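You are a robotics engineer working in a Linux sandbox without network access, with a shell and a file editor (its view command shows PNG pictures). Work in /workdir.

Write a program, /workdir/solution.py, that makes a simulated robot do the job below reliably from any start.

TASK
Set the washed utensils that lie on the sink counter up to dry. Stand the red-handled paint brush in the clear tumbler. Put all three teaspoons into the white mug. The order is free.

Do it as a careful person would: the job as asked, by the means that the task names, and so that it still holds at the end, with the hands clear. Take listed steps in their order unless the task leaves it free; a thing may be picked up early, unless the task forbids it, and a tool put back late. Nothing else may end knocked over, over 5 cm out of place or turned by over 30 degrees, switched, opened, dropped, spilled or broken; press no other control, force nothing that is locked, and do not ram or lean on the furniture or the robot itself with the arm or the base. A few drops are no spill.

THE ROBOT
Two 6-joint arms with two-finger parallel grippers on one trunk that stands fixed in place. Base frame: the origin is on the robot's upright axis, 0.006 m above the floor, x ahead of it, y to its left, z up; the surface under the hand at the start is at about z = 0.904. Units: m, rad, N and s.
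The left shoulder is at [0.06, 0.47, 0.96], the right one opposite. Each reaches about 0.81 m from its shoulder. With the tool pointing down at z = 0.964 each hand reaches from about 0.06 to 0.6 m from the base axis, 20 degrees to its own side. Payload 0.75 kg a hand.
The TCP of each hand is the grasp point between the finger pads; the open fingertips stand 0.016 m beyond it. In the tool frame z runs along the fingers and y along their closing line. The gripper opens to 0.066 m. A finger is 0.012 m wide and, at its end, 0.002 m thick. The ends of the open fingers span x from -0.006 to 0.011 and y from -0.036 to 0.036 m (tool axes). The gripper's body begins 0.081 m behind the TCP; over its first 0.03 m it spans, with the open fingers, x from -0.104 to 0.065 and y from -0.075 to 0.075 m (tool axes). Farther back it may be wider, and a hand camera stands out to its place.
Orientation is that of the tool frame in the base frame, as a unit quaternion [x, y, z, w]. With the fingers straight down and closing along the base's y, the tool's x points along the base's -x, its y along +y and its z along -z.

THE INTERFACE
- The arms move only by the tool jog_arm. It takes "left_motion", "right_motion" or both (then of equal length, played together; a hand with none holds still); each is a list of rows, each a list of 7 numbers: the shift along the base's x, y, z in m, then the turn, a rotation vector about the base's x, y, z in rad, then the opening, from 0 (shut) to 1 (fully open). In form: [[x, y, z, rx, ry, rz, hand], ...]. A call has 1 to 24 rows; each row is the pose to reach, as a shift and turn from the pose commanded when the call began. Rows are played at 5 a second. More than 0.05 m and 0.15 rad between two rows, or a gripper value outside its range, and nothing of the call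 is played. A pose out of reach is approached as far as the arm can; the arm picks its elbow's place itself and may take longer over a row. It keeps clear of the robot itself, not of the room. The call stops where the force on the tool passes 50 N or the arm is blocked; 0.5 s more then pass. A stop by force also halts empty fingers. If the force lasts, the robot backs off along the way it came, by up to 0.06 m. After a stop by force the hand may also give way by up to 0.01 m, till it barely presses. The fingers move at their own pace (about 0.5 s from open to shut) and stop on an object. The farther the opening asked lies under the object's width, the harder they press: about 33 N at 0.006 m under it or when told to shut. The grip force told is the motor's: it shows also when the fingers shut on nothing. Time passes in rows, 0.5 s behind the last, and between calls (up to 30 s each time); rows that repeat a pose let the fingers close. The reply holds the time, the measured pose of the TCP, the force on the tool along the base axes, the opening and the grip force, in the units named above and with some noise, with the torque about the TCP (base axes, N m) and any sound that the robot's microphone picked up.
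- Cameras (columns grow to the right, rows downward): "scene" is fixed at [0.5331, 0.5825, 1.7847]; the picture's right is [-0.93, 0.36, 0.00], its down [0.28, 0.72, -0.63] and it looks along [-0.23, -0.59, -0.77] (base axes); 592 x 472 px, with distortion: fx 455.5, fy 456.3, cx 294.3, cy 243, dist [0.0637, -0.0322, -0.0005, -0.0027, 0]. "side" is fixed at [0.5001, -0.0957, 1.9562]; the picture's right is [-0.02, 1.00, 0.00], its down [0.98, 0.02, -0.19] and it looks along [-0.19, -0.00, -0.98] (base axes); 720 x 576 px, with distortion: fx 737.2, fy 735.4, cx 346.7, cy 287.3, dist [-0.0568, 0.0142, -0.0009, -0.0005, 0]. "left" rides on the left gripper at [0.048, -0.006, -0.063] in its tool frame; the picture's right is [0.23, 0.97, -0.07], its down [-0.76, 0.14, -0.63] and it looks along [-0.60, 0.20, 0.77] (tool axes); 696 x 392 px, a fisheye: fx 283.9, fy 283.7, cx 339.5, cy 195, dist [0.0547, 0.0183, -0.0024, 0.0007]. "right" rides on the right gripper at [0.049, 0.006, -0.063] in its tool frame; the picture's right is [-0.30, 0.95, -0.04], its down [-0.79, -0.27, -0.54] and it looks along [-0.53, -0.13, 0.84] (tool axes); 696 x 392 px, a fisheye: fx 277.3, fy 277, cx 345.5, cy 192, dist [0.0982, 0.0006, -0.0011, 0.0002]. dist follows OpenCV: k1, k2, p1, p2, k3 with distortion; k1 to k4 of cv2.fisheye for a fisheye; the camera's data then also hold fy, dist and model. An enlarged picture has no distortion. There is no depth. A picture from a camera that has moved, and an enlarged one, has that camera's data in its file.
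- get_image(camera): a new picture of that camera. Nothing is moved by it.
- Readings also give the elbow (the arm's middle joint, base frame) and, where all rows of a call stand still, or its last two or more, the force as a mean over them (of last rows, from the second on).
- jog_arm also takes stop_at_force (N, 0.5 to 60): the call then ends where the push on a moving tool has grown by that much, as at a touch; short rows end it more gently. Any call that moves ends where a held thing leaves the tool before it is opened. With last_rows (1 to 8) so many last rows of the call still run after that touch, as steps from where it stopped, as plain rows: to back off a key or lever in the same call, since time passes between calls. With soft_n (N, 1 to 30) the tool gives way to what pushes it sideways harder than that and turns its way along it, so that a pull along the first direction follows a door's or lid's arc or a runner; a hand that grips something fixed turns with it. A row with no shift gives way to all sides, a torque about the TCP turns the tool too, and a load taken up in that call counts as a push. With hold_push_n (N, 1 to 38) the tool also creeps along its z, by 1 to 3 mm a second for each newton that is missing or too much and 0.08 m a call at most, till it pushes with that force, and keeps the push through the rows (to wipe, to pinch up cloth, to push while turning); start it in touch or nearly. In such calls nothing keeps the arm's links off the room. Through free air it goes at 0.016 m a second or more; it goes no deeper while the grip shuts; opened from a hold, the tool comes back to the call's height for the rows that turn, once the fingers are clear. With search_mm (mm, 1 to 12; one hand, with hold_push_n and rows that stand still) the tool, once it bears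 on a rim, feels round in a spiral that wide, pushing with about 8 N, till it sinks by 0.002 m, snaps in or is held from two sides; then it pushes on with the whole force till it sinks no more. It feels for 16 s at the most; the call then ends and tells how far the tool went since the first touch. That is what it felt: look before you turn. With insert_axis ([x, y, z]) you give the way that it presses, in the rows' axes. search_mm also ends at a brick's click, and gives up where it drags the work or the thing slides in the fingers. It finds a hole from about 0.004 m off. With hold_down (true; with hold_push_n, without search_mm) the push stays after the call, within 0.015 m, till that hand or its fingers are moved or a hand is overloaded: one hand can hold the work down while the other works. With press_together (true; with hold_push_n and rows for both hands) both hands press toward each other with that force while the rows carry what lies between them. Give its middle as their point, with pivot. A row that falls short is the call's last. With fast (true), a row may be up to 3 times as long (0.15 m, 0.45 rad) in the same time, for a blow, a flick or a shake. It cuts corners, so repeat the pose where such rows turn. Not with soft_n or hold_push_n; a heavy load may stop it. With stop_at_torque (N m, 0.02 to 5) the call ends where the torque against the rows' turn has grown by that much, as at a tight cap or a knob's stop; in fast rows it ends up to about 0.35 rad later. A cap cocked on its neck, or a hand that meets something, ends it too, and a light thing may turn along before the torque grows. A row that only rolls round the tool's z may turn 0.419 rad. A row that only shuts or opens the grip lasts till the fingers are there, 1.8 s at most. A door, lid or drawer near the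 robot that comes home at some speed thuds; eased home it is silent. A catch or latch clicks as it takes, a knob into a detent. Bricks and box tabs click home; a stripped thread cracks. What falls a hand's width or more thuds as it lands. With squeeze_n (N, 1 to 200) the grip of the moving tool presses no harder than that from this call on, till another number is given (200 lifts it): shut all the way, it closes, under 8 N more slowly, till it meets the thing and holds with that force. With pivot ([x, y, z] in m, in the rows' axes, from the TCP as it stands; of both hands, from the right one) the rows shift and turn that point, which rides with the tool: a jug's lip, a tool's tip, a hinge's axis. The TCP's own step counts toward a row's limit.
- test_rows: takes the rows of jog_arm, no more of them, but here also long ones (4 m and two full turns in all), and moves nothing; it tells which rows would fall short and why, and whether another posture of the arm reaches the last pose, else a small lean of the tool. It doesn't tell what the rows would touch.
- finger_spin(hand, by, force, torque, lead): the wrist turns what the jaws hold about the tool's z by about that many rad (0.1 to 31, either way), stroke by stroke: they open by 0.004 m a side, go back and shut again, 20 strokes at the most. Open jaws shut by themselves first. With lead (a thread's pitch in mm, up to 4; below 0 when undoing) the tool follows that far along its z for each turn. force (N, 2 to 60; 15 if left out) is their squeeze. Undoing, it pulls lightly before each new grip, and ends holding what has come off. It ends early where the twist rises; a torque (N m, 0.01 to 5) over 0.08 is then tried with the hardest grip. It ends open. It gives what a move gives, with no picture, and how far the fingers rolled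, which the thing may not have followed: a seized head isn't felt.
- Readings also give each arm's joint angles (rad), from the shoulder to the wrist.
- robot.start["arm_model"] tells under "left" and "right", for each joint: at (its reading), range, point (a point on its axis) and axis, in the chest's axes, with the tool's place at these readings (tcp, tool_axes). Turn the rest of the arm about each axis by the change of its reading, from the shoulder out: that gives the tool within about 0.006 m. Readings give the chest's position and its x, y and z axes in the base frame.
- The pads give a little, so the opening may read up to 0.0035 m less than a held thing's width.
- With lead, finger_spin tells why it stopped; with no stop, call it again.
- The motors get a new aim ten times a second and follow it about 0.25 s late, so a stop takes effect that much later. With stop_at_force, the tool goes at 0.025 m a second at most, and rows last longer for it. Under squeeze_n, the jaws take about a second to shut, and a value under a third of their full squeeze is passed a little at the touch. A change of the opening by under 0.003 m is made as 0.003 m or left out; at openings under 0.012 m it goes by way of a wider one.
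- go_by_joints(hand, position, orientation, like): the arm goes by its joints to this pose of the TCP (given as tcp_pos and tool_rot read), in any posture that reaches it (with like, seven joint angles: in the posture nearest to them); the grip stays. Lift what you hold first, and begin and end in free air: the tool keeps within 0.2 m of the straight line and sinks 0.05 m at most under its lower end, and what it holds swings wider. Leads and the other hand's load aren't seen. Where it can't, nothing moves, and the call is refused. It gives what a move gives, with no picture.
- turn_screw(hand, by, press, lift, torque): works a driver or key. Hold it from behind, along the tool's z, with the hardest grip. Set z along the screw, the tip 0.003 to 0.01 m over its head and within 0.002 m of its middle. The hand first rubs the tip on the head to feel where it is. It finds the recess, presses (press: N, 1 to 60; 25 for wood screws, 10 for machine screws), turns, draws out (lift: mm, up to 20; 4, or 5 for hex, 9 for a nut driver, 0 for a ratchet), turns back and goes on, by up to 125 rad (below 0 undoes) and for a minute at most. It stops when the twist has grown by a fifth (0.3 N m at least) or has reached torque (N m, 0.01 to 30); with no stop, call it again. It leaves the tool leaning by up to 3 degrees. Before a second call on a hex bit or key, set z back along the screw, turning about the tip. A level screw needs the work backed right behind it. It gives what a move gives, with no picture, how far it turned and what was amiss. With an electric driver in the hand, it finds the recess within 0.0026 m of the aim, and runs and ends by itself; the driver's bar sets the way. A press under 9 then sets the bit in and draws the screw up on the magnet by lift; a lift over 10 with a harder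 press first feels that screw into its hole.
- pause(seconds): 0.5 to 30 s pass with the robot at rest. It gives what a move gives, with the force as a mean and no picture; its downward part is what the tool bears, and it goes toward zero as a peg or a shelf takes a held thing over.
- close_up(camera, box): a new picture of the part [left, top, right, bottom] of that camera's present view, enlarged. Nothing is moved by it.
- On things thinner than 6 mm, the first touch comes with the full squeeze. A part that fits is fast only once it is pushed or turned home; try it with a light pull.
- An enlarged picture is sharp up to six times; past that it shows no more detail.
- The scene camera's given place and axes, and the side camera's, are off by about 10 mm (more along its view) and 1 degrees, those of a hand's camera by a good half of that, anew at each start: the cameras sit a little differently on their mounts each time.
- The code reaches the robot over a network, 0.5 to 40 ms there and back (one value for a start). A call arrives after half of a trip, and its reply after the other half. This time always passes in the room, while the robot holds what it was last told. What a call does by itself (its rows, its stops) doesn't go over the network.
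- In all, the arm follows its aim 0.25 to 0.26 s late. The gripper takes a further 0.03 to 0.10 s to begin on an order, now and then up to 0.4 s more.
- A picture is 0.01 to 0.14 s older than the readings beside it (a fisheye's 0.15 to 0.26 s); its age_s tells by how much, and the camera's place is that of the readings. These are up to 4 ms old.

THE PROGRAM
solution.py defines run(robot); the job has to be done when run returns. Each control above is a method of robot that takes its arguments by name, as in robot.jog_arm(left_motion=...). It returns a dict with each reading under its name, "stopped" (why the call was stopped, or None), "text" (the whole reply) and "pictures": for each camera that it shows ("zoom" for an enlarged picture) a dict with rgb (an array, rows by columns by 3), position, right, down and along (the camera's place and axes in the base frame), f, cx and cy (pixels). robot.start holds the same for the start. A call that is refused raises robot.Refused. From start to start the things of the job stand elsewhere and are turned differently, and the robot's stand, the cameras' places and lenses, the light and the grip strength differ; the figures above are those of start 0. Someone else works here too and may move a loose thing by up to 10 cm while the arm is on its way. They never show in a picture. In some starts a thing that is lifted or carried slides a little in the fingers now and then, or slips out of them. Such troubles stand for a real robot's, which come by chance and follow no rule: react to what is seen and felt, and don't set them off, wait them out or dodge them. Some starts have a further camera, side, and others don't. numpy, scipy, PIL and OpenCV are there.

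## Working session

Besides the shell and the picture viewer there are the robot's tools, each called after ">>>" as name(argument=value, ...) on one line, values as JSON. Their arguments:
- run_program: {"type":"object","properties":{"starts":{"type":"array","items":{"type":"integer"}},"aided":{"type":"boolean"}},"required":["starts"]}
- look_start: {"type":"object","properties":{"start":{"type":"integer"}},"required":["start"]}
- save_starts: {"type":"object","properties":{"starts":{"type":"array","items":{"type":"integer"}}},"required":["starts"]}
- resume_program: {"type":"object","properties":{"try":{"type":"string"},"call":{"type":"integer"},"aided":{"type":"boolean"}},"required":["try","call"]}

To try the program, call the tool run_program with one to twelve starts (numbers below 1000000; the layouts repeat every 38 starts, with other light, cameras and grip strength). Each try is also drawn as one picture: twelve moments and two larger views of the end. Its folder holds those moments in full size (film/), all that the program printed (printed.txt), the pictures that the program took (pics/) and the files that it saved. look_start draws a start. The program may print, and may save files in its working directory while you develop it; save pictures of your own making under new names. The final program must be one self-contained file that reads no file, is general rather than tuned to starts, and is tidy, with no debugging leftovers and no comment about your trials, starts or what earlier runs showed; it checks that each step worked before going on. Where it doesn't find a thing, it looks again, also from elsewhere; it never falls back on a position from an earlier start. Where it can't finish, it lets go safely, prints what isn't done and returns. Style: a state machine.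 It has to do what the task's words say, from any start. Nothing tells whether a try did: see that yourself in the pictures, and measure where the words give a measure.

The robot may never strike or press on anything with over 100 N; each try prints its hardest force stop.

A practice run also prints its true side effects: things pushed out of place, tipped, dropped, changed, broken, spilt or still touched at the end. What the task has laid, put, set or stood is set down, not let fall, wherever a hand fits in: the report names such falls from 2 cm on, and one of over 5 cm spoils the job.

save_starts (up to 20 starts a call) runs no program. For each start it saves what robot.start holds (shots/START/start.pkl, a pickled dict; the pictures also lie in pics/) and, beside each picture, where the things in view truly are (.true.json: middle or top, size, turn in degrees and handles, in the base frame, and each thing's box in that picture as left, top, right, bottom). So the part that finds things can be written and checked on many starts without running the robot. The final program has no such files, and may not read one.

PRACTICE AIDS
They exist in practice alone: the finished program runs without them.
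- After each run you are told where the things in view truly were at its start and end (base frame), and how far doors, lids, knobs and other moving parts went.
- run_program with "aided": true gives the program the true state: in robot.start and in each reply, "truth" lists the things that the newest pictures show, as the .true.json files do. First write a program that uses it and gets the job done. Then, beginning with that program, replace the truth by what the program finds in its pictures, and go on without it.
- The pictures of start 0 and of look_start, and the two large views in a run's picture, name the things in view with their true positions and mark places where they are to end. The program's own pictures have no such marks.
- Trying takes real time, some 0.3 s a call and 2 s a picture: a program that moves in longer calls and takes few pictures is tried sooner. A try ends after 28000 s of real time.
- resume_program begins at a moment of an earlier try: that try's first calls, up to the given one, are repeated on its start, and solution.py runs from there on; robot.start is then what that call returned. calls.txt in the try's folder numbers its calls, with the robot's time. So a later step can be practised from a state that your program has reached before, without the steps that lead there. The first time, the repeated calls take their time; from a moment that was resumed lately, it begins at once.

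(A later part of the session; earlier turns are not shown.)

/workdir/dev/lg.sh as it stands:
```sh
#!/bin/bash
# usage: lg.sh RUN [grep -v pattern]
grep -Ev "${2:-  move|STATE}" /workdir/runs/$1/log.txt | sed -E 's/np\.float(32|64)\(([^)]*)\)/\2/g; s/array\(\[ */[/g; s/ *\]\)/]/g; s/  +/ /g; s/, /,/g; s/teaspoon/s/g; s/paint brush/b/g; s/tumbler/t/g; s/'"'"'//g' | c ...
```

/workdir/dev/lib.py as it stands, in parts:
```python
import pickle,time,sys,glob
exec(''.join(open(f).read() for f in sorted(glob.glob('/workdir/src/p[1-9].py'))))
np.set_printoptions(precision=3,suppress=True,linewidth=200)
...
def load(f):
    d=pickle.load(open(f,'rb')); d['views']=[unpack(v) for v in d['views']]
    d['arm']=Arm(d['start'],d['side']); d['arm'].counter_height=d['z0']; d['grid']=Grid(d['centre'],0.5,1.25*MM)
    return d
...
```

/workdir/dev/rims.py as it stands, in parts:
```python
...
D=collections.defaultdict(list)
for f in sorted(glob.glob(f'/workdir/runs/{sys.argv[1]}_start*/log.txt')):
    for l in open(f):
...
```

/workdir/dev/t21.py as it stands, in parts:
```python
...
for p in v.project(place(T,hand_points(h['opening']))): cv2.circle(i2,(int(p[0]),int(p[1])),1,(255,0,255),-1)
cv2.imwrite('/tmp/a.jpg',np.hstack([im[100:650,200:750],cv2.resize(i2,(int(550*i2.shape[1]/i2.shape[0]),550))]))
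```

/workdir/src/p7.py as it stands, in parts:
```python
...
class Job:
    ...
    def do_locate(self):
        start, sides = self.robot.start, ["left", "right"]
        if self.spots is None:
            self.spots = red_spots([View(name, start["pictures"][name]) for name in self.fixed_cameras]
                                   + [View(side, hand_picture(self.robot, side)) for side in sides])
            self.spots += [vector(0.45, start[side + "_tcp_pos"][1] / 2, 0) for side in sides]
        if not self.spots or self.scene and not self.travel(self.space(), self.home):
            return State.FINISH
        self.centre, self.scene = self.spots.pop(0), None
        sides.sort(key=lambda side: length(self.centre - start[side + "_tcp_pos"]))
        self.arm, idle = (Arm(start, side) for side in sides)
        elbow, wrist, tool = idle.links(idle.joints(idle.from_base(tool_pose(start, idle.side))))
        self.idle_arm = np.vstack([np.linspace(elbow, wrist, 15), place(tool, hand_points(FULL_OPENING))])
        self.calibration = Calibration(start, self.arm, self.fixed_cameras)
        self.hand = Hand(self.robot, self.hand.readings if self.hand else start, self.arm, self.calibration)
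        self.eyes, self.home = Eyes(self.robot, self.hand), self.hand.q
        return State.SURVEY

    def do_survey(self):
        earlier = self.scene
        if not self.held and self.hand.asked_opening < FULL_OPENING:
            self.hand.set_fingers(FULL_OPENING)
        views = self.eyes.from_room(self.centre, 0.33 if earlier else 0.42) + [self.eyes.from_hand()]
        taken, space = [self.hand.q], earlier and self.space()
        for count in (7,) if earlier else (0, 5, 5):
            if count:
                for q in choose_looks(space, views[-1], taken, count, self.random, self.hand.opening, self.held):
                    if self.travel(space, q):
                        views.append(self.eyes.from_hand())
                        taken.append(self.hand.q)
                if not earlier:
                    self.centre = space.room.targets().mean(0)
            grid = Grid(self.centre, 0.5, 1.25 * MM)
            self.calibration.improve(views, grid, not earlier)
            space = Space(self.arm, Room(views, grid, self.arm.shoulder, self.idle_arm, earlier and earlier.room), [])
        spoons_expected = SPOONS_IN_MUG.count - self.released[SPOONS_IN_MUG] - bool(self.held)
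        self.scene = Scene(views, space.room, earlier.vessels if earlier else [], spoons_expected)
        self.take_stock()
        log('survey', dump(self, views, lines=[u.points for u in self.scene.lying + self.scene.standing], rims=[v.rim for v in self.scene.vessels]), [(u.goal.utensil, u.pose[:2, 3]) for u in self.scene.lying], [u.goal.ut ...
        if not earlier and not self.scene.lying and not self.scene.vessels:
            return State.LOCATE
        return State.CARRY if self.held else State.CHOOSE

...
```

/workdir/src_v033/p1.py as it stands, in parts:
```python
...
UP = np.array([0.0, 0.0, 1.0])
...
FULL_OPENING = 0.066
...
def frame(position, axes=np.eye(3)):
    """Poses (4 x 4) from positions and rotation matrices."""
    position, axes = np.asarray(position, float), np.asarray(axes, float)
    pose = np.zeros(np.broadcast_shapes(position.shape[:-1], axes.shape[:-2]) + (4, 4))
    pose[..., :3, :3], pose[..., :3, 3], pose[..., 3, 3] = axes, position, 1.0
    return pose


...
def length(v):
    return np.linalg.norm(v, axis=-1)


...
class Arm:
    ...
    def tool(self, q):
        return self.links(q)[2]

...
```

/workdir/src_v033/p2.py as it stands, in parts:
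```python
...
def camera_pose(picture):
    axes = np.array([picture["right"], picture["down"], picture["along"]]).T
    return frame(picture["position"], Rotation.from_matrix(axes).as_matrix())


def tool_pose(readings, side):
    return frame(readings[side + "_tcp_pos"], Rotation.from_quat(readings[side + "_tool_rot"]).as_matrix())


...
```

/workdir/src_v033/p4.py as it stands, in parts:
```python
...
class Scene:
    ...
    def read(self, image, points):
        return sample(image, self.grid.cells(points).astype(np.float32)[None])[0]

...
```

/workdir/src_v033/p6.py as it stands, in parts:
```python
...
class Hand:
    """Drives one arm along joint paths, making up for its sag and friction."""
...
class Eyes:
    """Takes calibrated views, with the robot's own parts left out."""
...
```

```bash
cd /workdir; md5sum solution.py; ls runs/033_start256129/film | tr '\n' ' '; cat > dev/ends.py <<'E'
import sys,glob,cv2,numpy as np
ims=[]
for r in sorted(glob.glob(f'/workdir/runs/{sys.argv[1]}_start*')):
    fs=sorted(glob.glob(r+'/film/*')); fs=[f for f in fs if 'end' not in f.split('/')[-1]][:12]
    im=cv2.imread(fs[-1]); h,w=im.shape[:2]
    im=cv2.resize(im[int(.25*h):int(.95*h),int(.08*w):int(.68*w)],(320,300),interpolation=cv2.INTER_AREA)
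    cv2.putText(im,r.split('start')[1],(4,16),0,0.55,(0,255,255),2); ims.append(im)
ims+=[ims[0]*0]*(-len(ims)%5)
cv2.imwrite('/tmp/a.jpg',np.vstack([np.hstack(ims[i:i+5]) for i in range(0,len(ims),5)]))
E
python3 dev/ends.py 033
```

```text
b29485b7b40edd4c6ec47ac824c9f793  solution.py
00_0s.png 01_19s.png 02_41s.png 03_90s.png 04_121s.png 05_171s.png 06_200s.png 07_244s.png 08_288s.png 09_373s.png 10_448s.png 11_499s.png 
```

View /tmp/a.jpg

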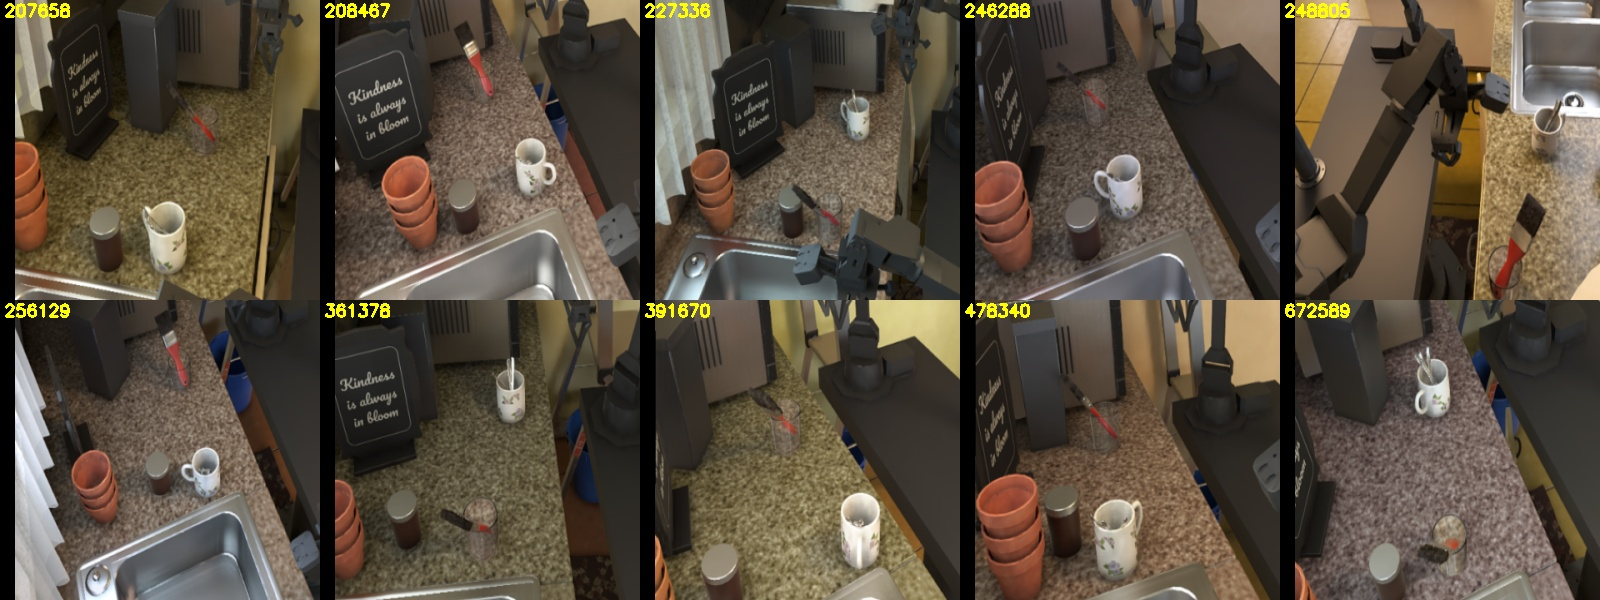

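View /workdir/runs/033_start256129/film.png

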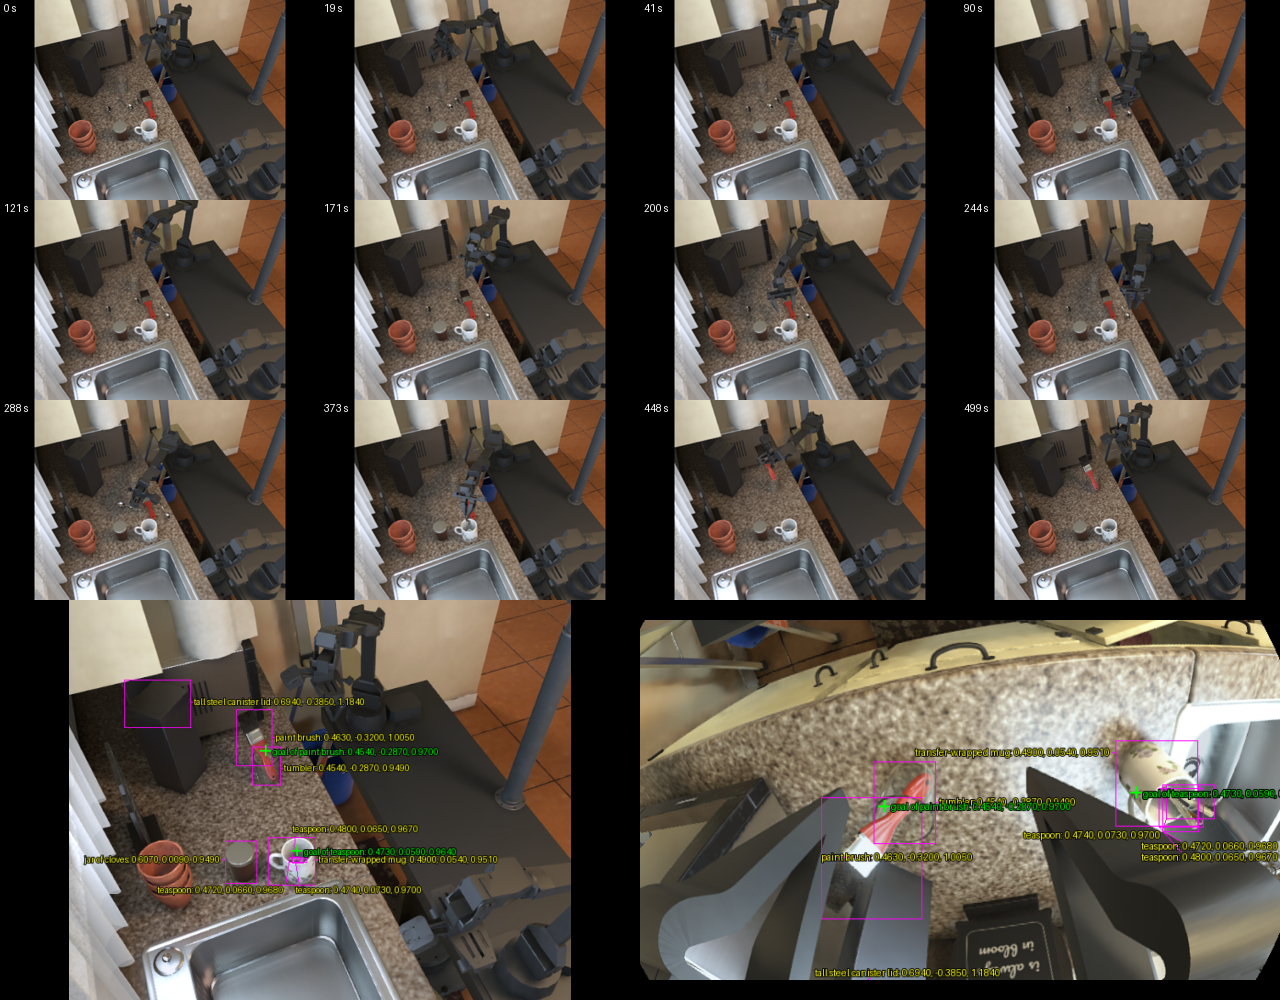

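>>> run_program(starts=[373162,27989,450894,517773,207798,182587,329620,82245,414358,376352])

```text
start 373162: the program ran to its end; ended at 512 s after 302 calls; force stops 0; side effects: none; picture: runs/034_start373162/film.png
truly, at the start (base frame, m): teaspoon middle [0.442, -0.118, 0.917], turned -82.0 degrees; transfer-wrapped mug middle [0.506, -0.255, 0.957], turned 152.0 degrees; teaspoon middle [0.507, -0.125, 0.917], turned -104.0 degrees; teaspoon middle [0.581, -0.097, 0.917], turned -110.0 degrees; paint brush middle [0.389, -0.109, 0.918], turned -93.0 degrees; tumbler middle [0.471, 0.002, 0.955], turned -88.0 degrees; paper towel roll middle [0.439, -0.557, 1.344], turned 177.0 degrees
truly, at the end (base frame, m): teaspoon middle [0.523, -0.27, 0.971], turned 110.0 degrees; transfer-wrapped mug middle [0.506, -0.255, 0.957], turned 152.0 degrees; teaspoon middle [0.533, -0.26, 0.973], turned -148.0 degrees; teaspoon middle [0.531, -0.267, 0.972], turned -160.0 degrees; paint brush middle [0.49, 0.033, 1.012], turned 60.0 degrees; tumbler middle [0.471, 0.003, 0.955], turned -88.0 degrees; paper towel roll middle [0.439, -0.557, 1.344], turned 177.0 degrees
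truly, parts that move: spoon drawer slides from 0 (shut) to 351 (open) mm: 0 at the start, 0 to 0 on the way, 0 at the end; microwave door turns from 0 (shut) to 100 (open) degrees: 0 at the start, 0 to 0 on the way, 0 at the end; microwave turntable turns from 0 (shut) to 90 (open) degrees: 0 at the start, 0 to 0 on the way, 0 at the end
Done.

start 27989: the program ran to its end; ended at 541 s after 311 calls; force stops 0; side effects: none; picture: runs/034_start27989/film.png
truly, at the start (base frame, m): teaspoon middle [0.478, -0.106, 0.91], turned 108.0 degrees; transfer-wrapped mug middle [0.575, -0.412, 0.95], turned -55.0 degrees; teaspoon middle [0.563, -0.208, 0.91], turned -95.0 degrees; teaspoon middle [0.646, -0.22, 0.91], turned 76.0 degrees; paint brush middle [0.397, -0.295, 0.91], turned 97.0 degrees; tumbler middle [0.546, -0.067, 0.946], turned -172.0 degrees; tap spout middle [0.707, 0.577, 1.175], turned to 0.0 degrees (shut 0.0, open 60.0)
truly, at the end (base frame, m): teaspoon middle [0.575, -0.403, 0.966], turned -161.0 degrees; transfer-wrapped mug middle [0.575, -0.412, 0.95], turned -55.0 degrees; teaspoon middle [0.569, -0.408, 0.965], turned 163.0 degrees; teaspoon middle [0.566, -0.405, 0.965], turned 96.0 degrees; paint brush middle [0.577, -0.052, 1.001], turned 23.0 degrees; tumbler middle [0.546, -0.067, 0.946], turned -172.0 degrees; tap spout middle [0.707, 0.577, 1.175], turned to 0.0 degrees (shut 0.0, open 60.0)
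truly, parts that move: tap spout turns from 0 (shut) to 60 (open) degrees: 0 at the start, 0 to 0 on the way, 0 at the end; microwave door turns from 0 (shut) to 100 (open) degrees: 0 at the start, 0 to 0 on the way, 0 at the end; microwave turntable turns from 0 (shut) to 90 (open) degrees: 0 at the start, 0 to 0 on the way, 0 at the end; spoon drawer slides from 0 (shut) to 351 (open) mm: 0 at the start, 0 to 0 on the way, 0 at the end; little fan switch turns from -22 (shut) to 22 (open) degrees: -22 at the start, -22 to -22 on the way, -22 at the end
Step CARRY was cut short: stopped in row 7 (right hand): the held thing left the tool; the commanded pose is now the measured one
Done.

start 450894: the program ran to its end; ended at 512 s after 308 calls; force stops 0; side effects: none; picture: runs/034_start450894/film.png
truly, at the start (base frame, m): teaspoon middle [0.505, -0.14, 0.923], turned 48.0 degrees; transfer-wrapped mug middle [0.494, -0.36, 0.963], turned -157.0 degrees; teaspoon middle [0.57, -0.164, 0.923], turned -110.0 degrees; teaspoon middle [0.642, -0.238, 0.923], turned 93.0 degrees; paint brush middle [0.407, -0.2, 0.924], turned 84.0 degrees; tumbler middle [0.522, 0.018, 0.959], turned -72.0 degrees; tall steel canister lid middle [0.643, -0.459, 1.202], turned -173.0 degrees; tall steel canister middle [0.643, -0.459, 1.064], turned -173.0 degrees; paper towel roll middle [0.457, -0.623, 1.357], turned 173.0 degrees; microwave door middle [0.377, -0.733, 1.067], turned to 0.0 degrees (shut 0.0, open 100.0)
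truly, at the end (base frame, m): teaspoon middle [0.512, -0.363, 0.979], turned -137.0 degrees; transfer-wrapped mug middle [0.48, -0.367, 0.963], turned -159.0 degrees; teaspoon middle [0.494, -0.368, 0.978], turned 88.0 degrees; teaspoon middle [0.503, -0.364, 0.978], turned 172.0 degrees; paint brush middle [0.534, 0.051, 1.014], turned 69.0 degrees; tumbler middle [0.52, 0.02, 0.959], turned -74.0 degrees; tall steel canister lid middle [0.643, -0.459, 1.202], turned -173.0 degrees; paper towel roll middle [0.457, -0.623, 1.357], turned 173.0 degrees; tall steel canister middle [0.643, -0.459, 1.064], turned -173.0 degrees; microwave door middle [0.377, -0.733, 1.067], turned to 0.0 degrees (shut 0.0, open 100.0)
truly, parts that move: microwave door turns from 0 (shut) to 100 (open) degrees: 0 at the start, 0 to 0 on the way, 0 at the end; spoon drawer slides from 0 (shut) to 351 (open) mm: 0 at the start, 0 to 0 on the way, 0 at the end; microwave turntable turns from 0 (shut) to 90 (open) degrees: 0 at the start, 0 to 0 on the way, 0 at the end
Done.

start 517773: the program ran to its end; ended at 637 s after 357 calls; force stops 0; side effects: none; picture: runs/034_start517773/film.png
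truly, at the start (base frame, m): teaspoon middle [0.474, -0.084, 0.916], turned -79.0 degrees; transfer-wrapped mug middle [0.498, -0.269, 0.956], turned -108.0 degrees; teaspoon middle [0.543, -0.065, 0.916], turned -95.0 degrees; teaspoon middle [0.609, -0.159, 0.916], turned -82.0 degrees; paint brush middle [0.381, 0.018, 0.917], turned -84.0 degrees; tumbler middle [0.484, 0.077, 0.953], turned -93.0 degrees; tall steel canister lid middle [0.633, -0.358, 1.187], turned -161.0 degrees; tall steel canister middle [0.633, -0.358, 1.053], turned -161.0 degrees; paper towel roll middle [0.471, -0.527, 1.345], turned 179.0 degrees
truly, at the end (base frame, m): teaspoon middle [0.514, -0.249, 0.971], turned -121.0 degrees; transfer-wrapped mug middle [0.498, -0.269, 0.956], turned -108.0 degrees; teaspoon middle [0.511, -0.256, 0.972], turned 125.0 degrees; teaspoon middle [0.502, -0.262, 0.972], turned 136.0 degrees; paint brush middle [0.517, 0.087, 1.009], turned 16.0 degrees; tumbler middle [0.484, 0.077, 0.953], turned -93.0 degrees; tall steel canister lid middle [0.633, -0.358, 1.187], turned -161.0 degrees; tall steel canister middle [0.633, -0.358, 1.053], turned -161.0 degrees; paper towel roll middle [0.471, -0.527, 1.345], turned 179.0 degrees
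truly, parts that move: spoon drawer slides from 0 (shut) to 351 (open) mm: 65.3 at the start, 65.3 to 65.3 on the way, 65.3 at the end; microwave door turns from 0 (shut) to 100 (open) degrees: 0 at the start, 0 to 0 on the way, 0 at the end
Step SET_DOWN was cut short: stopped in row 7 (right hand): the held thing left the tool; the commanded pose is now the measured one
Done.

start 207798: the program ran to its end; ended at 581 s after 326 calls; force stops 0; side effects: none; picture: runs/034_start207798/film.png
truly, at the start (base frame, m): teaspoon middle [0.451, -0.158, 0.92], turned -84.0 degrees; transfer-wrapped mug middle [0.449, -0.322, 0.96], turned -26.0 degrees; teaspoon middle [0.511, -0.191, 0.92], turned -85.0 degrees; teaspoon middle [0.57, -0.195, 0.92], turned -100.0 degrees; paint brush middle [0.38, -0.149, 0.921], turned 88.0 degrees; tumbler middle [0.494, -0.04, 0.958], turned 141.0 degrees; tall steel canister lid middle [0.627, -0.42, 1.193], turned 159.0 degrees; tall steel canister middle [0.627, -0.42, 1.058], turned 159.0 degrees
truly, at the end (base frame, m): teaspoon middle [0.428, -0.323, 0.975], turned 105.0 degrees; transfer-wrapped mug middle [0.449, -0.322, 0.96], turned -26.0 degrees; teaspoon middle [0.441, -0.318, 0.975], turned -163.0 degrees; teaspoon middle [0.436, -0.322, 0.976], turned 98.0 degrees; paint brush middle [0.516, -0.013, 1.015], turned 50.0 degrees; tumbler middle [0.494, -0.04, 0.958], turned 141.0 degrees; tall steel canister lid middle [0.627, -0.42, 1.193], turned 159.0 degrees; tall steel canister middle [0.627, -0.42, 1.058], turned 159.0 degrees
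truly, parts that move: microwave door turns from 0 (shut) to 100 (open) degrees: 0 at the start, 0 to 0 on the way, 0 at the end; microwave turntable turns from 0 (shut) to 90 (open) degrees: 0 at the start, 0 to 0 on the way, 0 at the end; spoon drawer slides from 0 (shut) to 351 (open) mm: 0 at the start, 0 to 0 on the way, 0 at the end
Done.

start 182587: the program ran to its end; ended at 546 s after 306 calls; force stops 0; side effects: none; picture: runs/034_start182587/film.png
truly, at the start (base frame, m): teaspoon middle [0.362, -0.262, 0.924], turned -101.0 degrees; transfer-wrapped mug middle [0.457, 0.004, 0.964], turned 168.0 degrees; teaspoon middle [0.512, -0.168, 0.924], turned 92.0 degrees; teaspoon middle [0.348, -0.066, 0.924], turned -68.0 degrees; paint brush middle [0.588, -0.201, 0.925], turned 75.0 degrees; tumbler middle [0.494, -0.294, 0.962], turned -5.0 degrees; tall steel canister lid middle [0.658, -0.383, 1.197], turned 160.0 degrees; tap spout middle [0.672, 0.6, 1.19], turned to 0.0 degrees (shut 0.0, open 60.0); tall steel canister middle [0.658, -0.383, 1.062], turned 160.0 degrees; paper towel roll middle [0.506, -0.622, 1.347], turned -174.0 degrees
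truly, at the end (base frame, m): teaspoon middle [0.477, -0.003, 0.98], turned -142.0 degrees; transfer-wrapped mug middle [0.456, -0.009, 0.964], turned 167.0 degrees; teaspoon middle [0.483, -0.007, 0.983], turned -75.0 degrees; teaspoon middle [0.47, -0.004, 0.979], turned -104.0 degrees; paint brush middle [0.563, -0.361, 0.925], turned 92.0 degrees; tumbler middle [0.5, -0.294, 0.962], turned 38.0 degrees; tall steel canister lid middle [0.659, -0.383, 1.197], turned 160.0 degrees; tap spout middle [0.672, 0.6, 1.19], turned to 0.0 degrees (shut 0.0, open 60.0); tall steel canister middle [0.659, -0.383, 1.062], turned 160.0 degrees; paper towel roll middle [0.506, -0.622, 1.347], turned -174.0 degrees
truly, parts that move: tap spout turns from 0 (shut) to 60 (open) degrees: 0 at the start, 0 to 0 on the way, 0 at the end; spoon drawer slides from 0 (shut) to 351 (open) mm: 0 at the start, 0 to 0 on the way, 0 at the end; microwave door turns from 0 (shut) to 100 (open) degrees: 0 at the start, 0 to 0 on the way, 0 at the end; little fan switch turns from -22 (shut) to 22 (open) degrees: -22 at the start, -22 to -22 on the way, -22 at the end; microwave time dial turns from 0 (shut) to 330 (open) degrees: 0 at the start, 0 to 0 on the way, 0 at the end; microwave stop button slides from 0 (shut) to 2 (open) mm: -0 at the start, -0 to -0 on the way, -0 at the end; microwave turntable turns from 0 (shut) to 90 (open) degrees: 0 at the start, 0 to 0 on the way, 0 at the end
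Not done: 1 x paint brush not in the tumbler

start 329620: the program ran to its end; ended at 631 s after 354 calls; force stops 0; side effects: none; picture: runs/034_start329620/film.png
truly, at the start (base frame, m): teaspoon middle [0.495, -0.171, 0.918], turned 106.0 degrees; transfer-wrapped mug middle [0.501, -0.348, 0.958], turned -176.0 degrees; teaspoon middle [0.545, -0.192, 0.918], turned -69.0 degrees; teaspoon middle [0.676, -0.271, 0.918], turned 97.0 degrees; paint brush middle [0.399, -0.231, 0.919], turned -91.0 degrees; tumbler middle [0.467, 0.001, 0.957], turned -74.0 degrees
truly, at the end (base frame, m): teaspoon middle [0.52, -0.362, 0.975], turned 145.0 degrees; transfer-wrapped mug middle [0.501, -0.348, 0.958], turned -176.0 degrees; teaspoon middle [0.525, -0.341, 0.973], turned -111.0 degrees; teaspoon middle [0.516, -0.355, 0.973], turned 108.0 degrees; paint brush middle [0.493, 0.028, 1.015], turned 48.0 degrees; tumbler middle [0.469, 0.002, 0.957], turned -74.0 degrees
truly, parts that move: spoon drawer slides from 0 (shut) to 351 (open) mm: 59.3 at the start, 59.3 to 59.3 on the way, 59.3 at the end; microwave door turns from 0 (shut) to 100 (open) degrees: 0 at the start, 0 to 0 on the way, 0 at the end; microwave turntable turns from 0 (shut) to 90 (open) degrees: 0 at the start, 0 to 0 on the way, 0 at the end
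Step GRASP was cut short: stopped in row 7 (right hand): the held thing left the tool; the commanded pose is now the measured one
Done.

start 82245: the program ran to its end; ended at 450 s after 263 calls; force stops 0; side effects: none; picture: runs/034_start82245/film.png
truly, at the start (base frame, m): teaspoon middle [0.429, -0.21, 0.926], turned -74.0 degrees; transfer-wrapped mug middle [0.414, -0.37, 0.966], turned 13.0 degrees; teaspoon middle [0.35, -0.1, 0.926], turned 64.0 degrees; teaspoon middle [0.612, -0.259, 0.926], turned -76.0 degrees; paint brush middle [0.495, -0.22, 0.927], turned -86.0 degrees; tumbler middle [0.507, -0.04, 0.963], turned 91.0 degrees; tall steel canister lid middle [0.618, -0.471, 1.205], turned 167.0 degrees; tap spout middle [0.706, 0.56, 1.191], turned to 0.0 degrees (shut 0.0, open 60.0); paper towel roll middle [0.461, -0.648, 1.34], turned -178.0 degrees; tall steel canister middle [0.618, -0.471, 1.067], turned 167.0 degrees
truly, at the end (base frame, m): teaspoon middle [0.412, -0.376, 0.983], turned -180.0 degrees; transfer-wrapped mug middle [0.42, -0.37, 0.966], turned 13.0 degrees; teaspoon middle [0.418, -0.374, 0.984], turned -159.0 degrees; teaspoon middle [0.407, -0.369, 0.981], turned -162.0 degrees; paint brush middle [0.537, -0.028, 1.018], turned 23.0 degrees; tumbler middle [0.505, -0.041, 0.963], turned 91.0 degrees; tall steel canister lid middle [0.618, -0.471, 1.205], turned 167.0 degrees; paper towel roll middle [0.461, -0.648, 1.34], turned -178.0 degrees; tap spout middle [0.706, 0.56, 1.191], turned to 0.0 degrees (shut 0.0, open 60.0); tall steel canister middle [0.618, -0.471, 1.067], turned 167.0 degrees
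truly, parts that move: tap spout turns from 0 (shut) to 60 (open) degrees: 0 at the start, 0 to 0 on the way, 0 at the end; spoon drawer slides from 0 (shut) to 351 (open) mm: 59 at the start, 59 to 59 on the way, 59 at the end; microwave door turns from 0 (shut) to 100 (open) degrees: 0 at the start, 0 to 0 on the way, 0 at the end; microwave turntable turns from 0 (shut) to 90 (open) degrees: 0 at the start, 0 to 0 on the way, 0 at the end
Done.

start 414358: the program ran to its end; ended at 883 s after 509 calls; force stops 0; side effects: none; picture: runs/034_start414358/film.png
truly, at the start (base frame, m): teaspoon middle [0.394, -0.075, 0.923], turned -95.0 degrees; transfer-wrapped mug middle [0.466, -0.245, 0.963], turned 34.0 degrees; teaspoon middle [0.444, -0.07, 0.923], turned -82.0 degrees; teaspoon middle [0.495, -0.076, 0.923], turned -79.0 degrees; paint brush middle [0.288, -0.088, 0.924], turned -85.0 degrees; tumbler middle [0.431, 0.09, 0.96], turned 102.0 degrees; tall steel canister lid middle [0.586, -0.367, 1.196], turned -137.0 degrees; paper towel roll middle [0.408, -0.537, 1.354], turned -180.0 degrees; tall steel canister middle [0.586, -0.367, 1.061], turned -137.0 degrees; chalkboard sign middle [0.659, -0.131, 1.073], turned -103.0 degrees; tap spout middle [0.696, 0.662, 1.188], turned to 0.0 degrees (shut 0.0, open 60.0)
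truly, at the end (base frame, m): teaspoon middle [0.461, -0.254, 0.978], turned -127.0 degrees; transfer-wrapped mug middle [0.466, -0.245, 0.963], turned 34.0 degrees; teaspoon middle [0.452, -0.269, 0.979], turned 147.0 degrees; teaspoon middle [0.451, -0.262, 0.977], turned 101.0 degrees; paint brush middle [0.412, 0.127, 1.017], turned 115.0 degrees; tumbler middle [0.426, 0.096, 0.96], turned 103.0 degrees; tall steel canister lid middle [0.586, -0.367, 1.196], turned -137.0 degrees; paper towel roll middle [0.408, -0.537, 1.354], turned -180.0 degrees; tall steel canister middle [0.586, -0.367, 1.061], turned -137.0 degrees; chalkboard sign middle [0.659, -0.131, 1.073], turned -103.0 degrees; tap spout middle [0.696, 0.662, 1.188], turned to 0.0 degrees (shut 0.0, open 60.0)
truly, parts that move: tap spout turns from 0 (shut) to 60 (open) degrees: 0 at the start, 0 to 0 on the way, 0 at the end; spoon drawer slides from 0 (shut) to 351 (open) mm: 0 at the start, 0 to 0 on the way, 0 at the end; microwave door turns from 0 (shut) to 100 (open) degrees: 0 at the start, 0 to 0 on the way, 0 at the end; microwave turntable turns from 0 (shut) to 90 (open) degrees: 0 at the start, 0 to 0 on the way, 0 at the end; little fan switch turns from -22 (shut) to 22 (open) degrees: -22 at the start, -22 to -22 on the way, -22 at the end
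Step CARRY was cut short: stopped in row 6 (right hand): the held thing left the tool; the commanded pose is now the measured one
Step CARRY was cut short: stopped in row 5 (right hand): the held thing left the tool; the commanded pose is now the measured one
Step GRASP was cut short: stopped in row 7 (right hand): the held thing left the tool; the commanded pose is now the measured one
Step GRASP was cut short: stopped in row 6 (right hand): the held thing left the tool; the commanded pose is now the measured one
Step FINISH was cut short: out of reach
Done.

start 376352: the program ran to its end; ended at 456 s after 268 calls; force stops 0; side effects: none; picture: runs/034_start376352/film.png
truly, at the start (base frame, m): teaspoon middle [0.373, -0.113, 0.911], turned -108.0 degrees; transfer-wrapped mug middle [0.421, 0.075, 0.951], turned 128.0 degrees; teaspoon middle [0.432, -0.105, 0.911], turned -95.0 degrees; teaspoon middle [0.31, -0.02, 0.911], turned 93.0 degrees; paint brush middle [0.518, -0.153, 0.912], turned 51.0 degrees; tumbler middle [0.443, -0.298, 0.947], turned 165.0 degrees; tall steel canister lid middle [0.644, -0.364, 1.18], turned 163.0 degrees; chalkboard sign middle [0.666, -0.154, 1.067], turned -105.0 degrees; paper towel roll middle [0.388, -0.546, 1.344], turned -180.0 degrees; tall steel canister middle [0.644, -0.364, 1.047], turned 163.0 degrees; tap spout middle [0.678, 0.653, 1.176], turned to 0.0 degrees (shut 0.0, open 60.0); jar of cloves middle [0.545, 0.093, 0.95], turned -150.0 degrees
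truly, at the end (base frame, m): teaspoon middle [0.501, 0.041, 0.97], turned -109.0 degrees; transfer-wrapped mug middle [0.484, 0.04, 0.951], turned 128.0 degrees; teaspoon middle [0.494, 0.038, 0.968], turned -98.0 degrees; teaspoon middle [0.504, 0.031, 0.966], turned -111.0 degrees; paint brush middle [0.471, -0.279, 1.002], turned 35.0 degrees; tumbler middle [0.443, -0.298, 0.947], turned 165.0 degrees; tall steel canister lid middle [0.644, -0.364, 1.18], turned 163.0 degrees; chalkboard sign middle [0.666, -0.154, 1.067], turned -105.0 degrees; paper towel roll middle [0.388, -0.546, 1.344], turned -180.0 degrees; tall steel canister middle [0.644, -0.364, 1.047], turned 163.0 degrees; tap spout middle [0.678, 0.653, 1.176], turned to 0.0 degrees (shut 0.0, open 60.0); jar of cloves middle [0.545, 0.093, 0.95], turned -150.0 degrees
truly, parts that move: tap spout turns from 0 (shut) to 60 (open) degrees: 0 at the start, 0 to 0 on the way, 0 at the end; spoon drawer slides from 0 (shut) to 351 (open) mm: 0 at the start, 0 to 0 on the way, 0 at the end; microwave door turns from 0 (shut) to 100 (open) degrees: 0 at the start, 0 to 0 on the way, 0 at the end
Done.
```

```bash
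cd /workdir/runs/034_start182587; ls; ls pics | grep png | wc -l; ls pics | grep png | tail -75 | tr '\n' ' '; echo; tail -n 130 calls.txt | cut -c1-60 | head -8; ls film | tr '\n' ' '
```

```text
calls.txt
film
film.png
pics
printed.txt
solution.py
163
191_zoom.png 192_zoom.png 194_zoom.png 197_zoom.png 199_zoom.png 201_zoom.png 203_zoom.png 205_zoom.png 208_zoom.png 213_zoom.png 214_zoom.png 215_zoom.png 222_zoom.png 226_zoom.png 227_zoom.png 228_zoom.png 231_zoom.png 232_zoom.png 233_zoom.png 234_zoom.png 235_zoom.png 236_zoom.png 238_zoom.png 240_zoom.png 242_zoom.png 244_zoom.png 246_zoom.png 249_zoom.png 251_zoom.png 254_zoom.png 255_zoom.png 256_zoom.png 260_zoom.png 261_zoom.png 262_zoom.png 266_zoom.png 267_zoom.png 268_zoom.png 271_zoom.png 274_zoom.png 276_zoom.png 278_zoom.png 280_zoom.png 282_zoom.png 284_zoom.png 285_zoom.png 287_zoom.png 288_zoom.png 290_zoom.png 292_zoom.png 294_zoom.png 296_zoom.png 298_zoom.png 300_zoom.png 302_zoom.png 303_zoom.png 305_zoom.png 306_zoom.png 308_zoom.png 310_zoom.png 312_zoom.png 314_zoom.png 316_zoom.png 318_zoom.png 320_zoom.png 321_zoom.png 323_zoom.png 324_zoom.png 326_zoom.png 328_zoom.png 330_zoom.png 332_zoom.png 334_zoom.png 336_zoom.png 338_zoom.png 
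177 283.5 s close_up
178 285.9 s jog_arm
179 286.0 s close_up
180 289.0 s jog_arm
181 289.1 s close_up
182 291.7 s jog_arm
183 291.7 s close_up
184 306.8 s jog_arm
00_0s.png 01_26s.png 02_71s.png 03_98s.png 04_119s.png 05_158s.png 06_192s.png 07_246s.png 08_292s.png 09_384s.png 10_472s.png 11_546s.png 
```

View /workdir/runs/034_start182587/film.png

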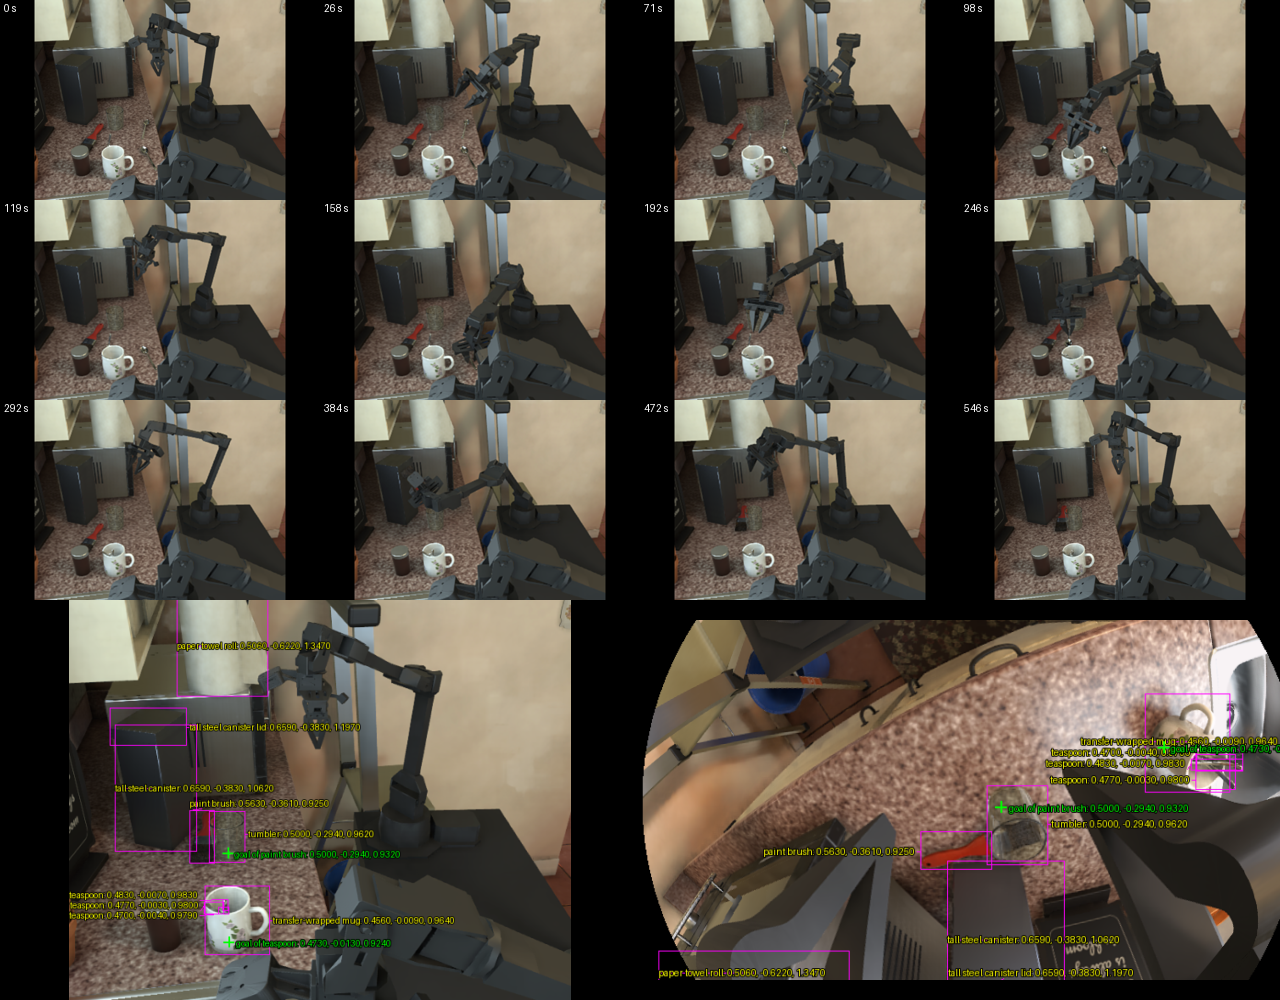

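```bash
cd /workdir; cat > dev/pics.py <<'E'
import sys,cv2,numpy as np,os
S=int(os.environ.get('S',320)); N=int(os.environ.get('N',5)); ims=[]
for n in sys.argv[2:]:
    im=cv2.imread(f'/workdir/runs/{sys.argv[1]}/pics/{int(n):03d}_zoom.png'); im=cv2.resize(im,(S,S),interpolation=cv2.INTER_AREA); cv2.putText(im,n,(4,16),0,0.55,(0,255,255),2); ims.append(im)
ims+=[ims[0]*0]*(-len(ims)%N)
cv2.imwrite('/tmp/a.jpg',np.vstack([np.hstack(ims[i:i+N]) for i in range(0,len(ims),N)]))
E
python3 dev/pics.py 034_start182587 222 226 231 232 233 234 235 236 238 242 254 255 256 260 261 262 266 267 268 271
```

```text
(no output)
```

View /tmp/a.jpg

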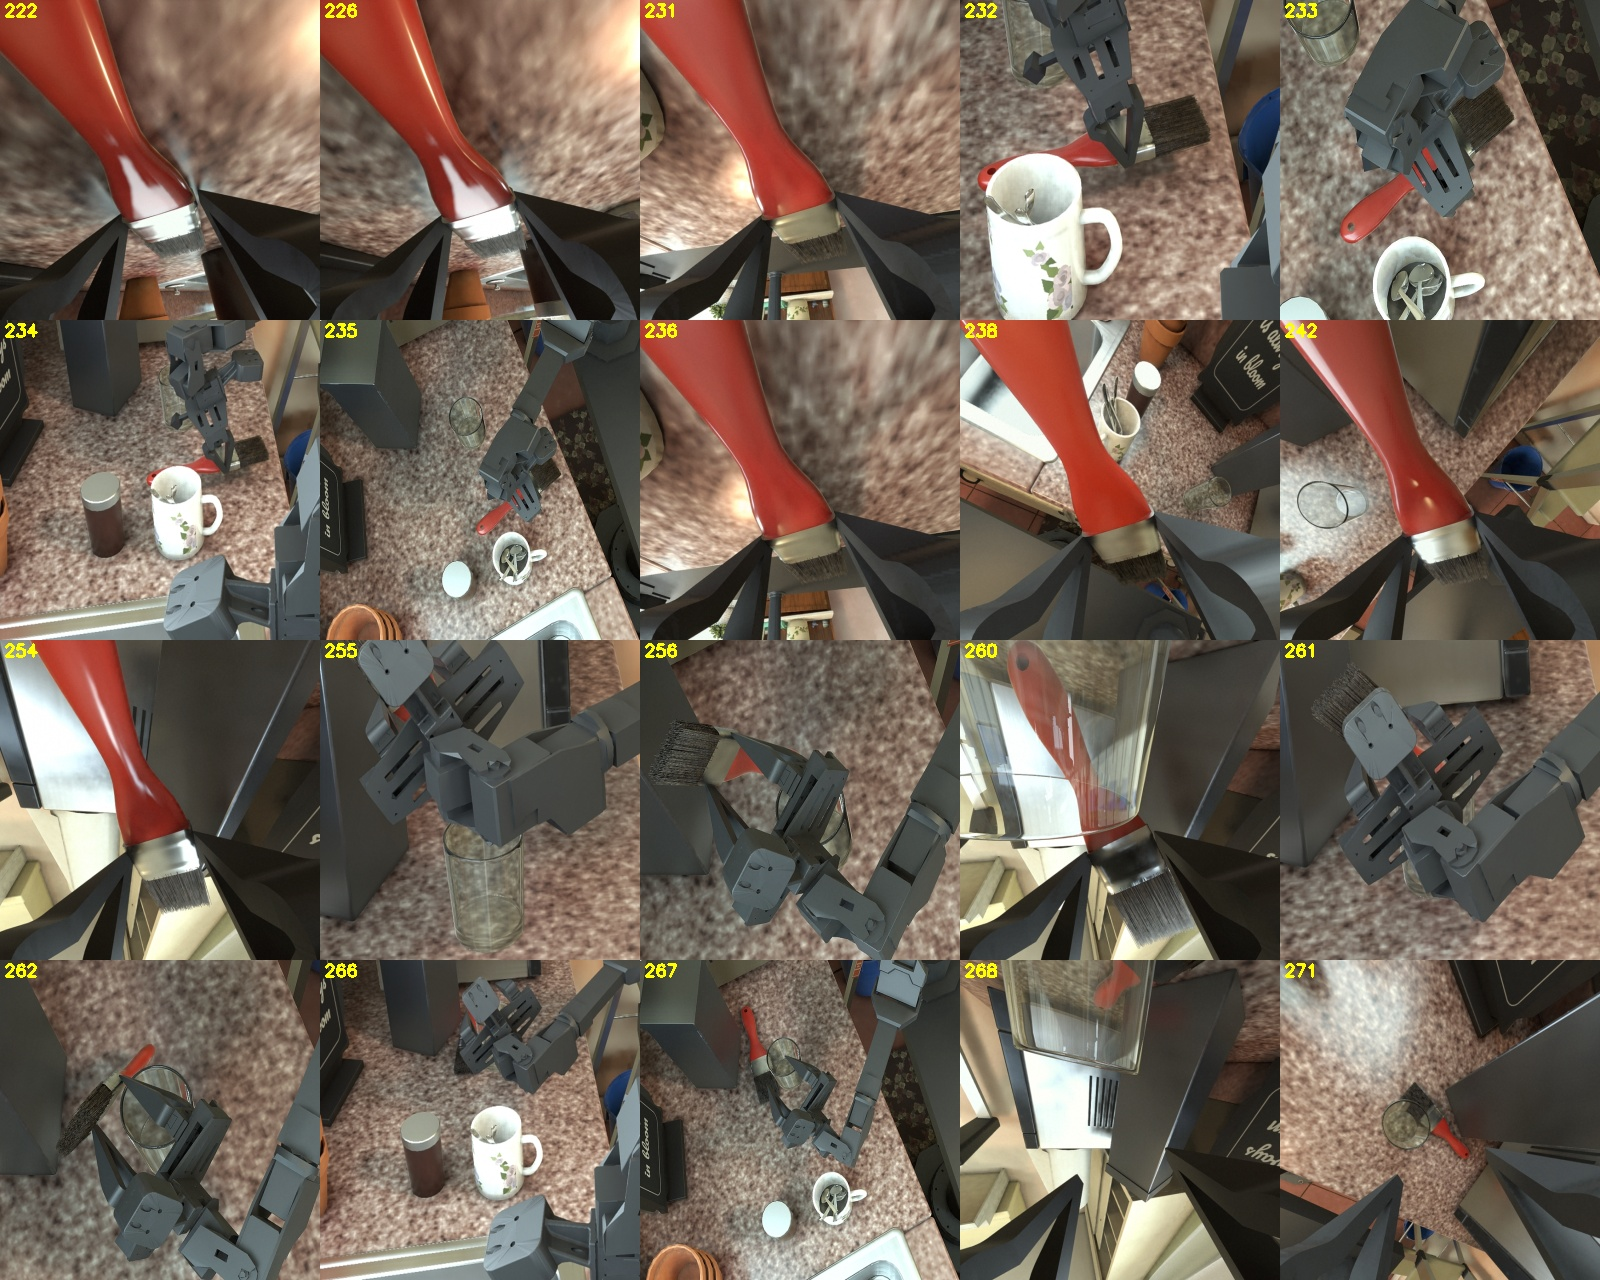

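>>> save_starts(starts=[182587])

```text
shots/182587: start.pkl, pics/000_scene.true.json, pics/000_right.true.json, pics/000_left.true.json, pics/000_side.true.json
```

```bash
cd /workdir/runs/034_start182587; cat pics/254_zoom.json | tr -d ' \n' | cut -c1-600; echo; ls pics | head -14 | tr '\n' ' '; sed -n 205,240p calls.txt | tr '\n' ';'
```

```text
{"position":[0.5017,-0.2334,1.0903],"right":[0.8462,0.4666,-0.2574],"down":[-0.0724,0.5793,0.8119],"along":[0.5279,-0.6685,0.524],"f":292.7,"cx":349.2,"cy":451.3,"age_s":0.192}

000_left.json 000_left.png 000_right.json 000_right.png 000_scene.json 000_scene.png 000_side.json 000_side.png 001_zoom.json 001_zoom.png 002_zoom.json 002_zoom.png 003_zoom.json 003_zoom.png 205 341.4 s close_up;206 341.4 s close_up;207 341.8 s close_up;208 341.8 s close_up;209 341.9 s close_up;210 345.7 s jog_arm;211 345.7 s close_up;212 349.2 s jog_arm;213 349.3 s close_up;214 352.1 s jog_arm;215 352.1 s close_up;216 354.8 s jog_arm;217 354.8 s close_up;218 357.5 s jog_arm;219 357.5 s close_up;220 361.8 s jog_arm;221 361.8 s close_up;222 365.7 s jog_arm;223 365.7 s close_up;224 384.2 s jog_arm;225 384.2 s close_up;226 384.3 s close_up;227 384.3 s close_up;228 385.9 s jog_arm;229 387.8 s jog_arm;230 389.8 s jog_arm;231 389.8 s close_up;232 389.9 s close_up;233 389.9 s close_up;234 391.7 s jog_arm;235 393.8 s jog_arm;236 395.6 s jog_arm;237 395.6 s close_up;238 395.7 s close_up;239 395.8 s close_up;240 403.1 s jog_arm;
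```

```bash
cd /workdir/dev; cat > replay.py <<'E'
# usage: replay.py RUN  -- runs src/ on the pictures of a try (needs shots/START/start.pkl); writes runs/9NN_startS with log and dumps
import sys,glob,json,os,pickle
run=sys.argv[1]; out='/workdir/runs/9'+run[1:]; os.makedirs(out,exist_ok=True); os.chdir(out); os.system('rm -f *')
exec(''.join(open(f).read() for f in sorted(glob.glob('/workdir/'+(sys.argv[2] if len(sys.argv)>2 else 'src')+'/p[1-9].py'))+['/workdir/src/devtail.py'])); NO_SIDE=False
start=pickle.load(open(f"/workdir/shots/{run.split('start')[1]}/start.pkl",'rb'))
files=sorted(glob.glob(f'/workdir/runs/{run}/pics/*_zoom.json')); pics=[json.load(open(f)) for f in files]
def cam(p): return next((c for c in ('scene','side') if c in start['pictures'] and length(np.subtract(p['position'],start['pictures'][c]['position']))<0.002),'hand')
class Fake:
    class Refused(Exception): pass
    def __init__(s): s.start=start; s.i=0; s.n=0; s.truth=None
    def close_up(s,camera,box):
        p=pics[s.i]; assert cam(p)==(camera if camera in('scene','side') else 'hand'),(files[s.i],camera)
        s.n=int(files[s.i].split('/')[-1][:3]); s.i+=1
        return dict(pictures=dict(zoom=dict(p,rgb=cv2.imread(files[s.i-1][:-4]+'png')[...,::-1].copy())))
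R=Fake(); job=Job(R)
def setpose(h,T):
    h.readings=dict(h.readings); h.readings[h.arm.side+'_tcp_pos']=T[:3,3]; h.readings[h.arm.side+'_tool_rot']=Rotation.from_matrix(T[:3,:3]).as_quat()
def follow(h,path,speed): setpose(h,frame(h.arm.counter_height*UP)@h.arm.tool(np.array(path[-1])-h.calibration.offsets))
def fingers(h,o,steps=1):
    h.asked_opening=o; h.readings=dict(h.readings); h.readings[h.arm.side+'_opening']=min(o or (0 if job.grasp.pulls else job.grasp.width),FULL_OPENING)
Hand.follow=follow; Hand.set_fingers=fingers
def sync(f):
    def g(e,*a):
        setpose(e.hand,camera_pose(next(p for p in pics[R.i:] if cam(p)=='hand'))@np.linalg.inv(e.calibration.mount)); return f(e,*a)
    return g
Eyes.from_hand=sync(Eyes.from_hand); Eyes.from_room=sync(Eyes.from_room)
job.run()
E
OMP_NUM_THREADS=1 timeout 570 python3 replay.py 034_start182587 2>&1 | tail -3; W=170 ./lg.sh 934_start182587 '  move|STATE|spoons' | tail -32
```

```text
    start=pickle.load(open(f"/workdir/shots/{run.split('start')[1]}/start.pkl",'rb'))
                                             ^^^^^^^^^
AttributeError: 'function' object has no attribute 'split'grep: /workdir/runs/934_start182587/log.txt: No such file or directory
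```

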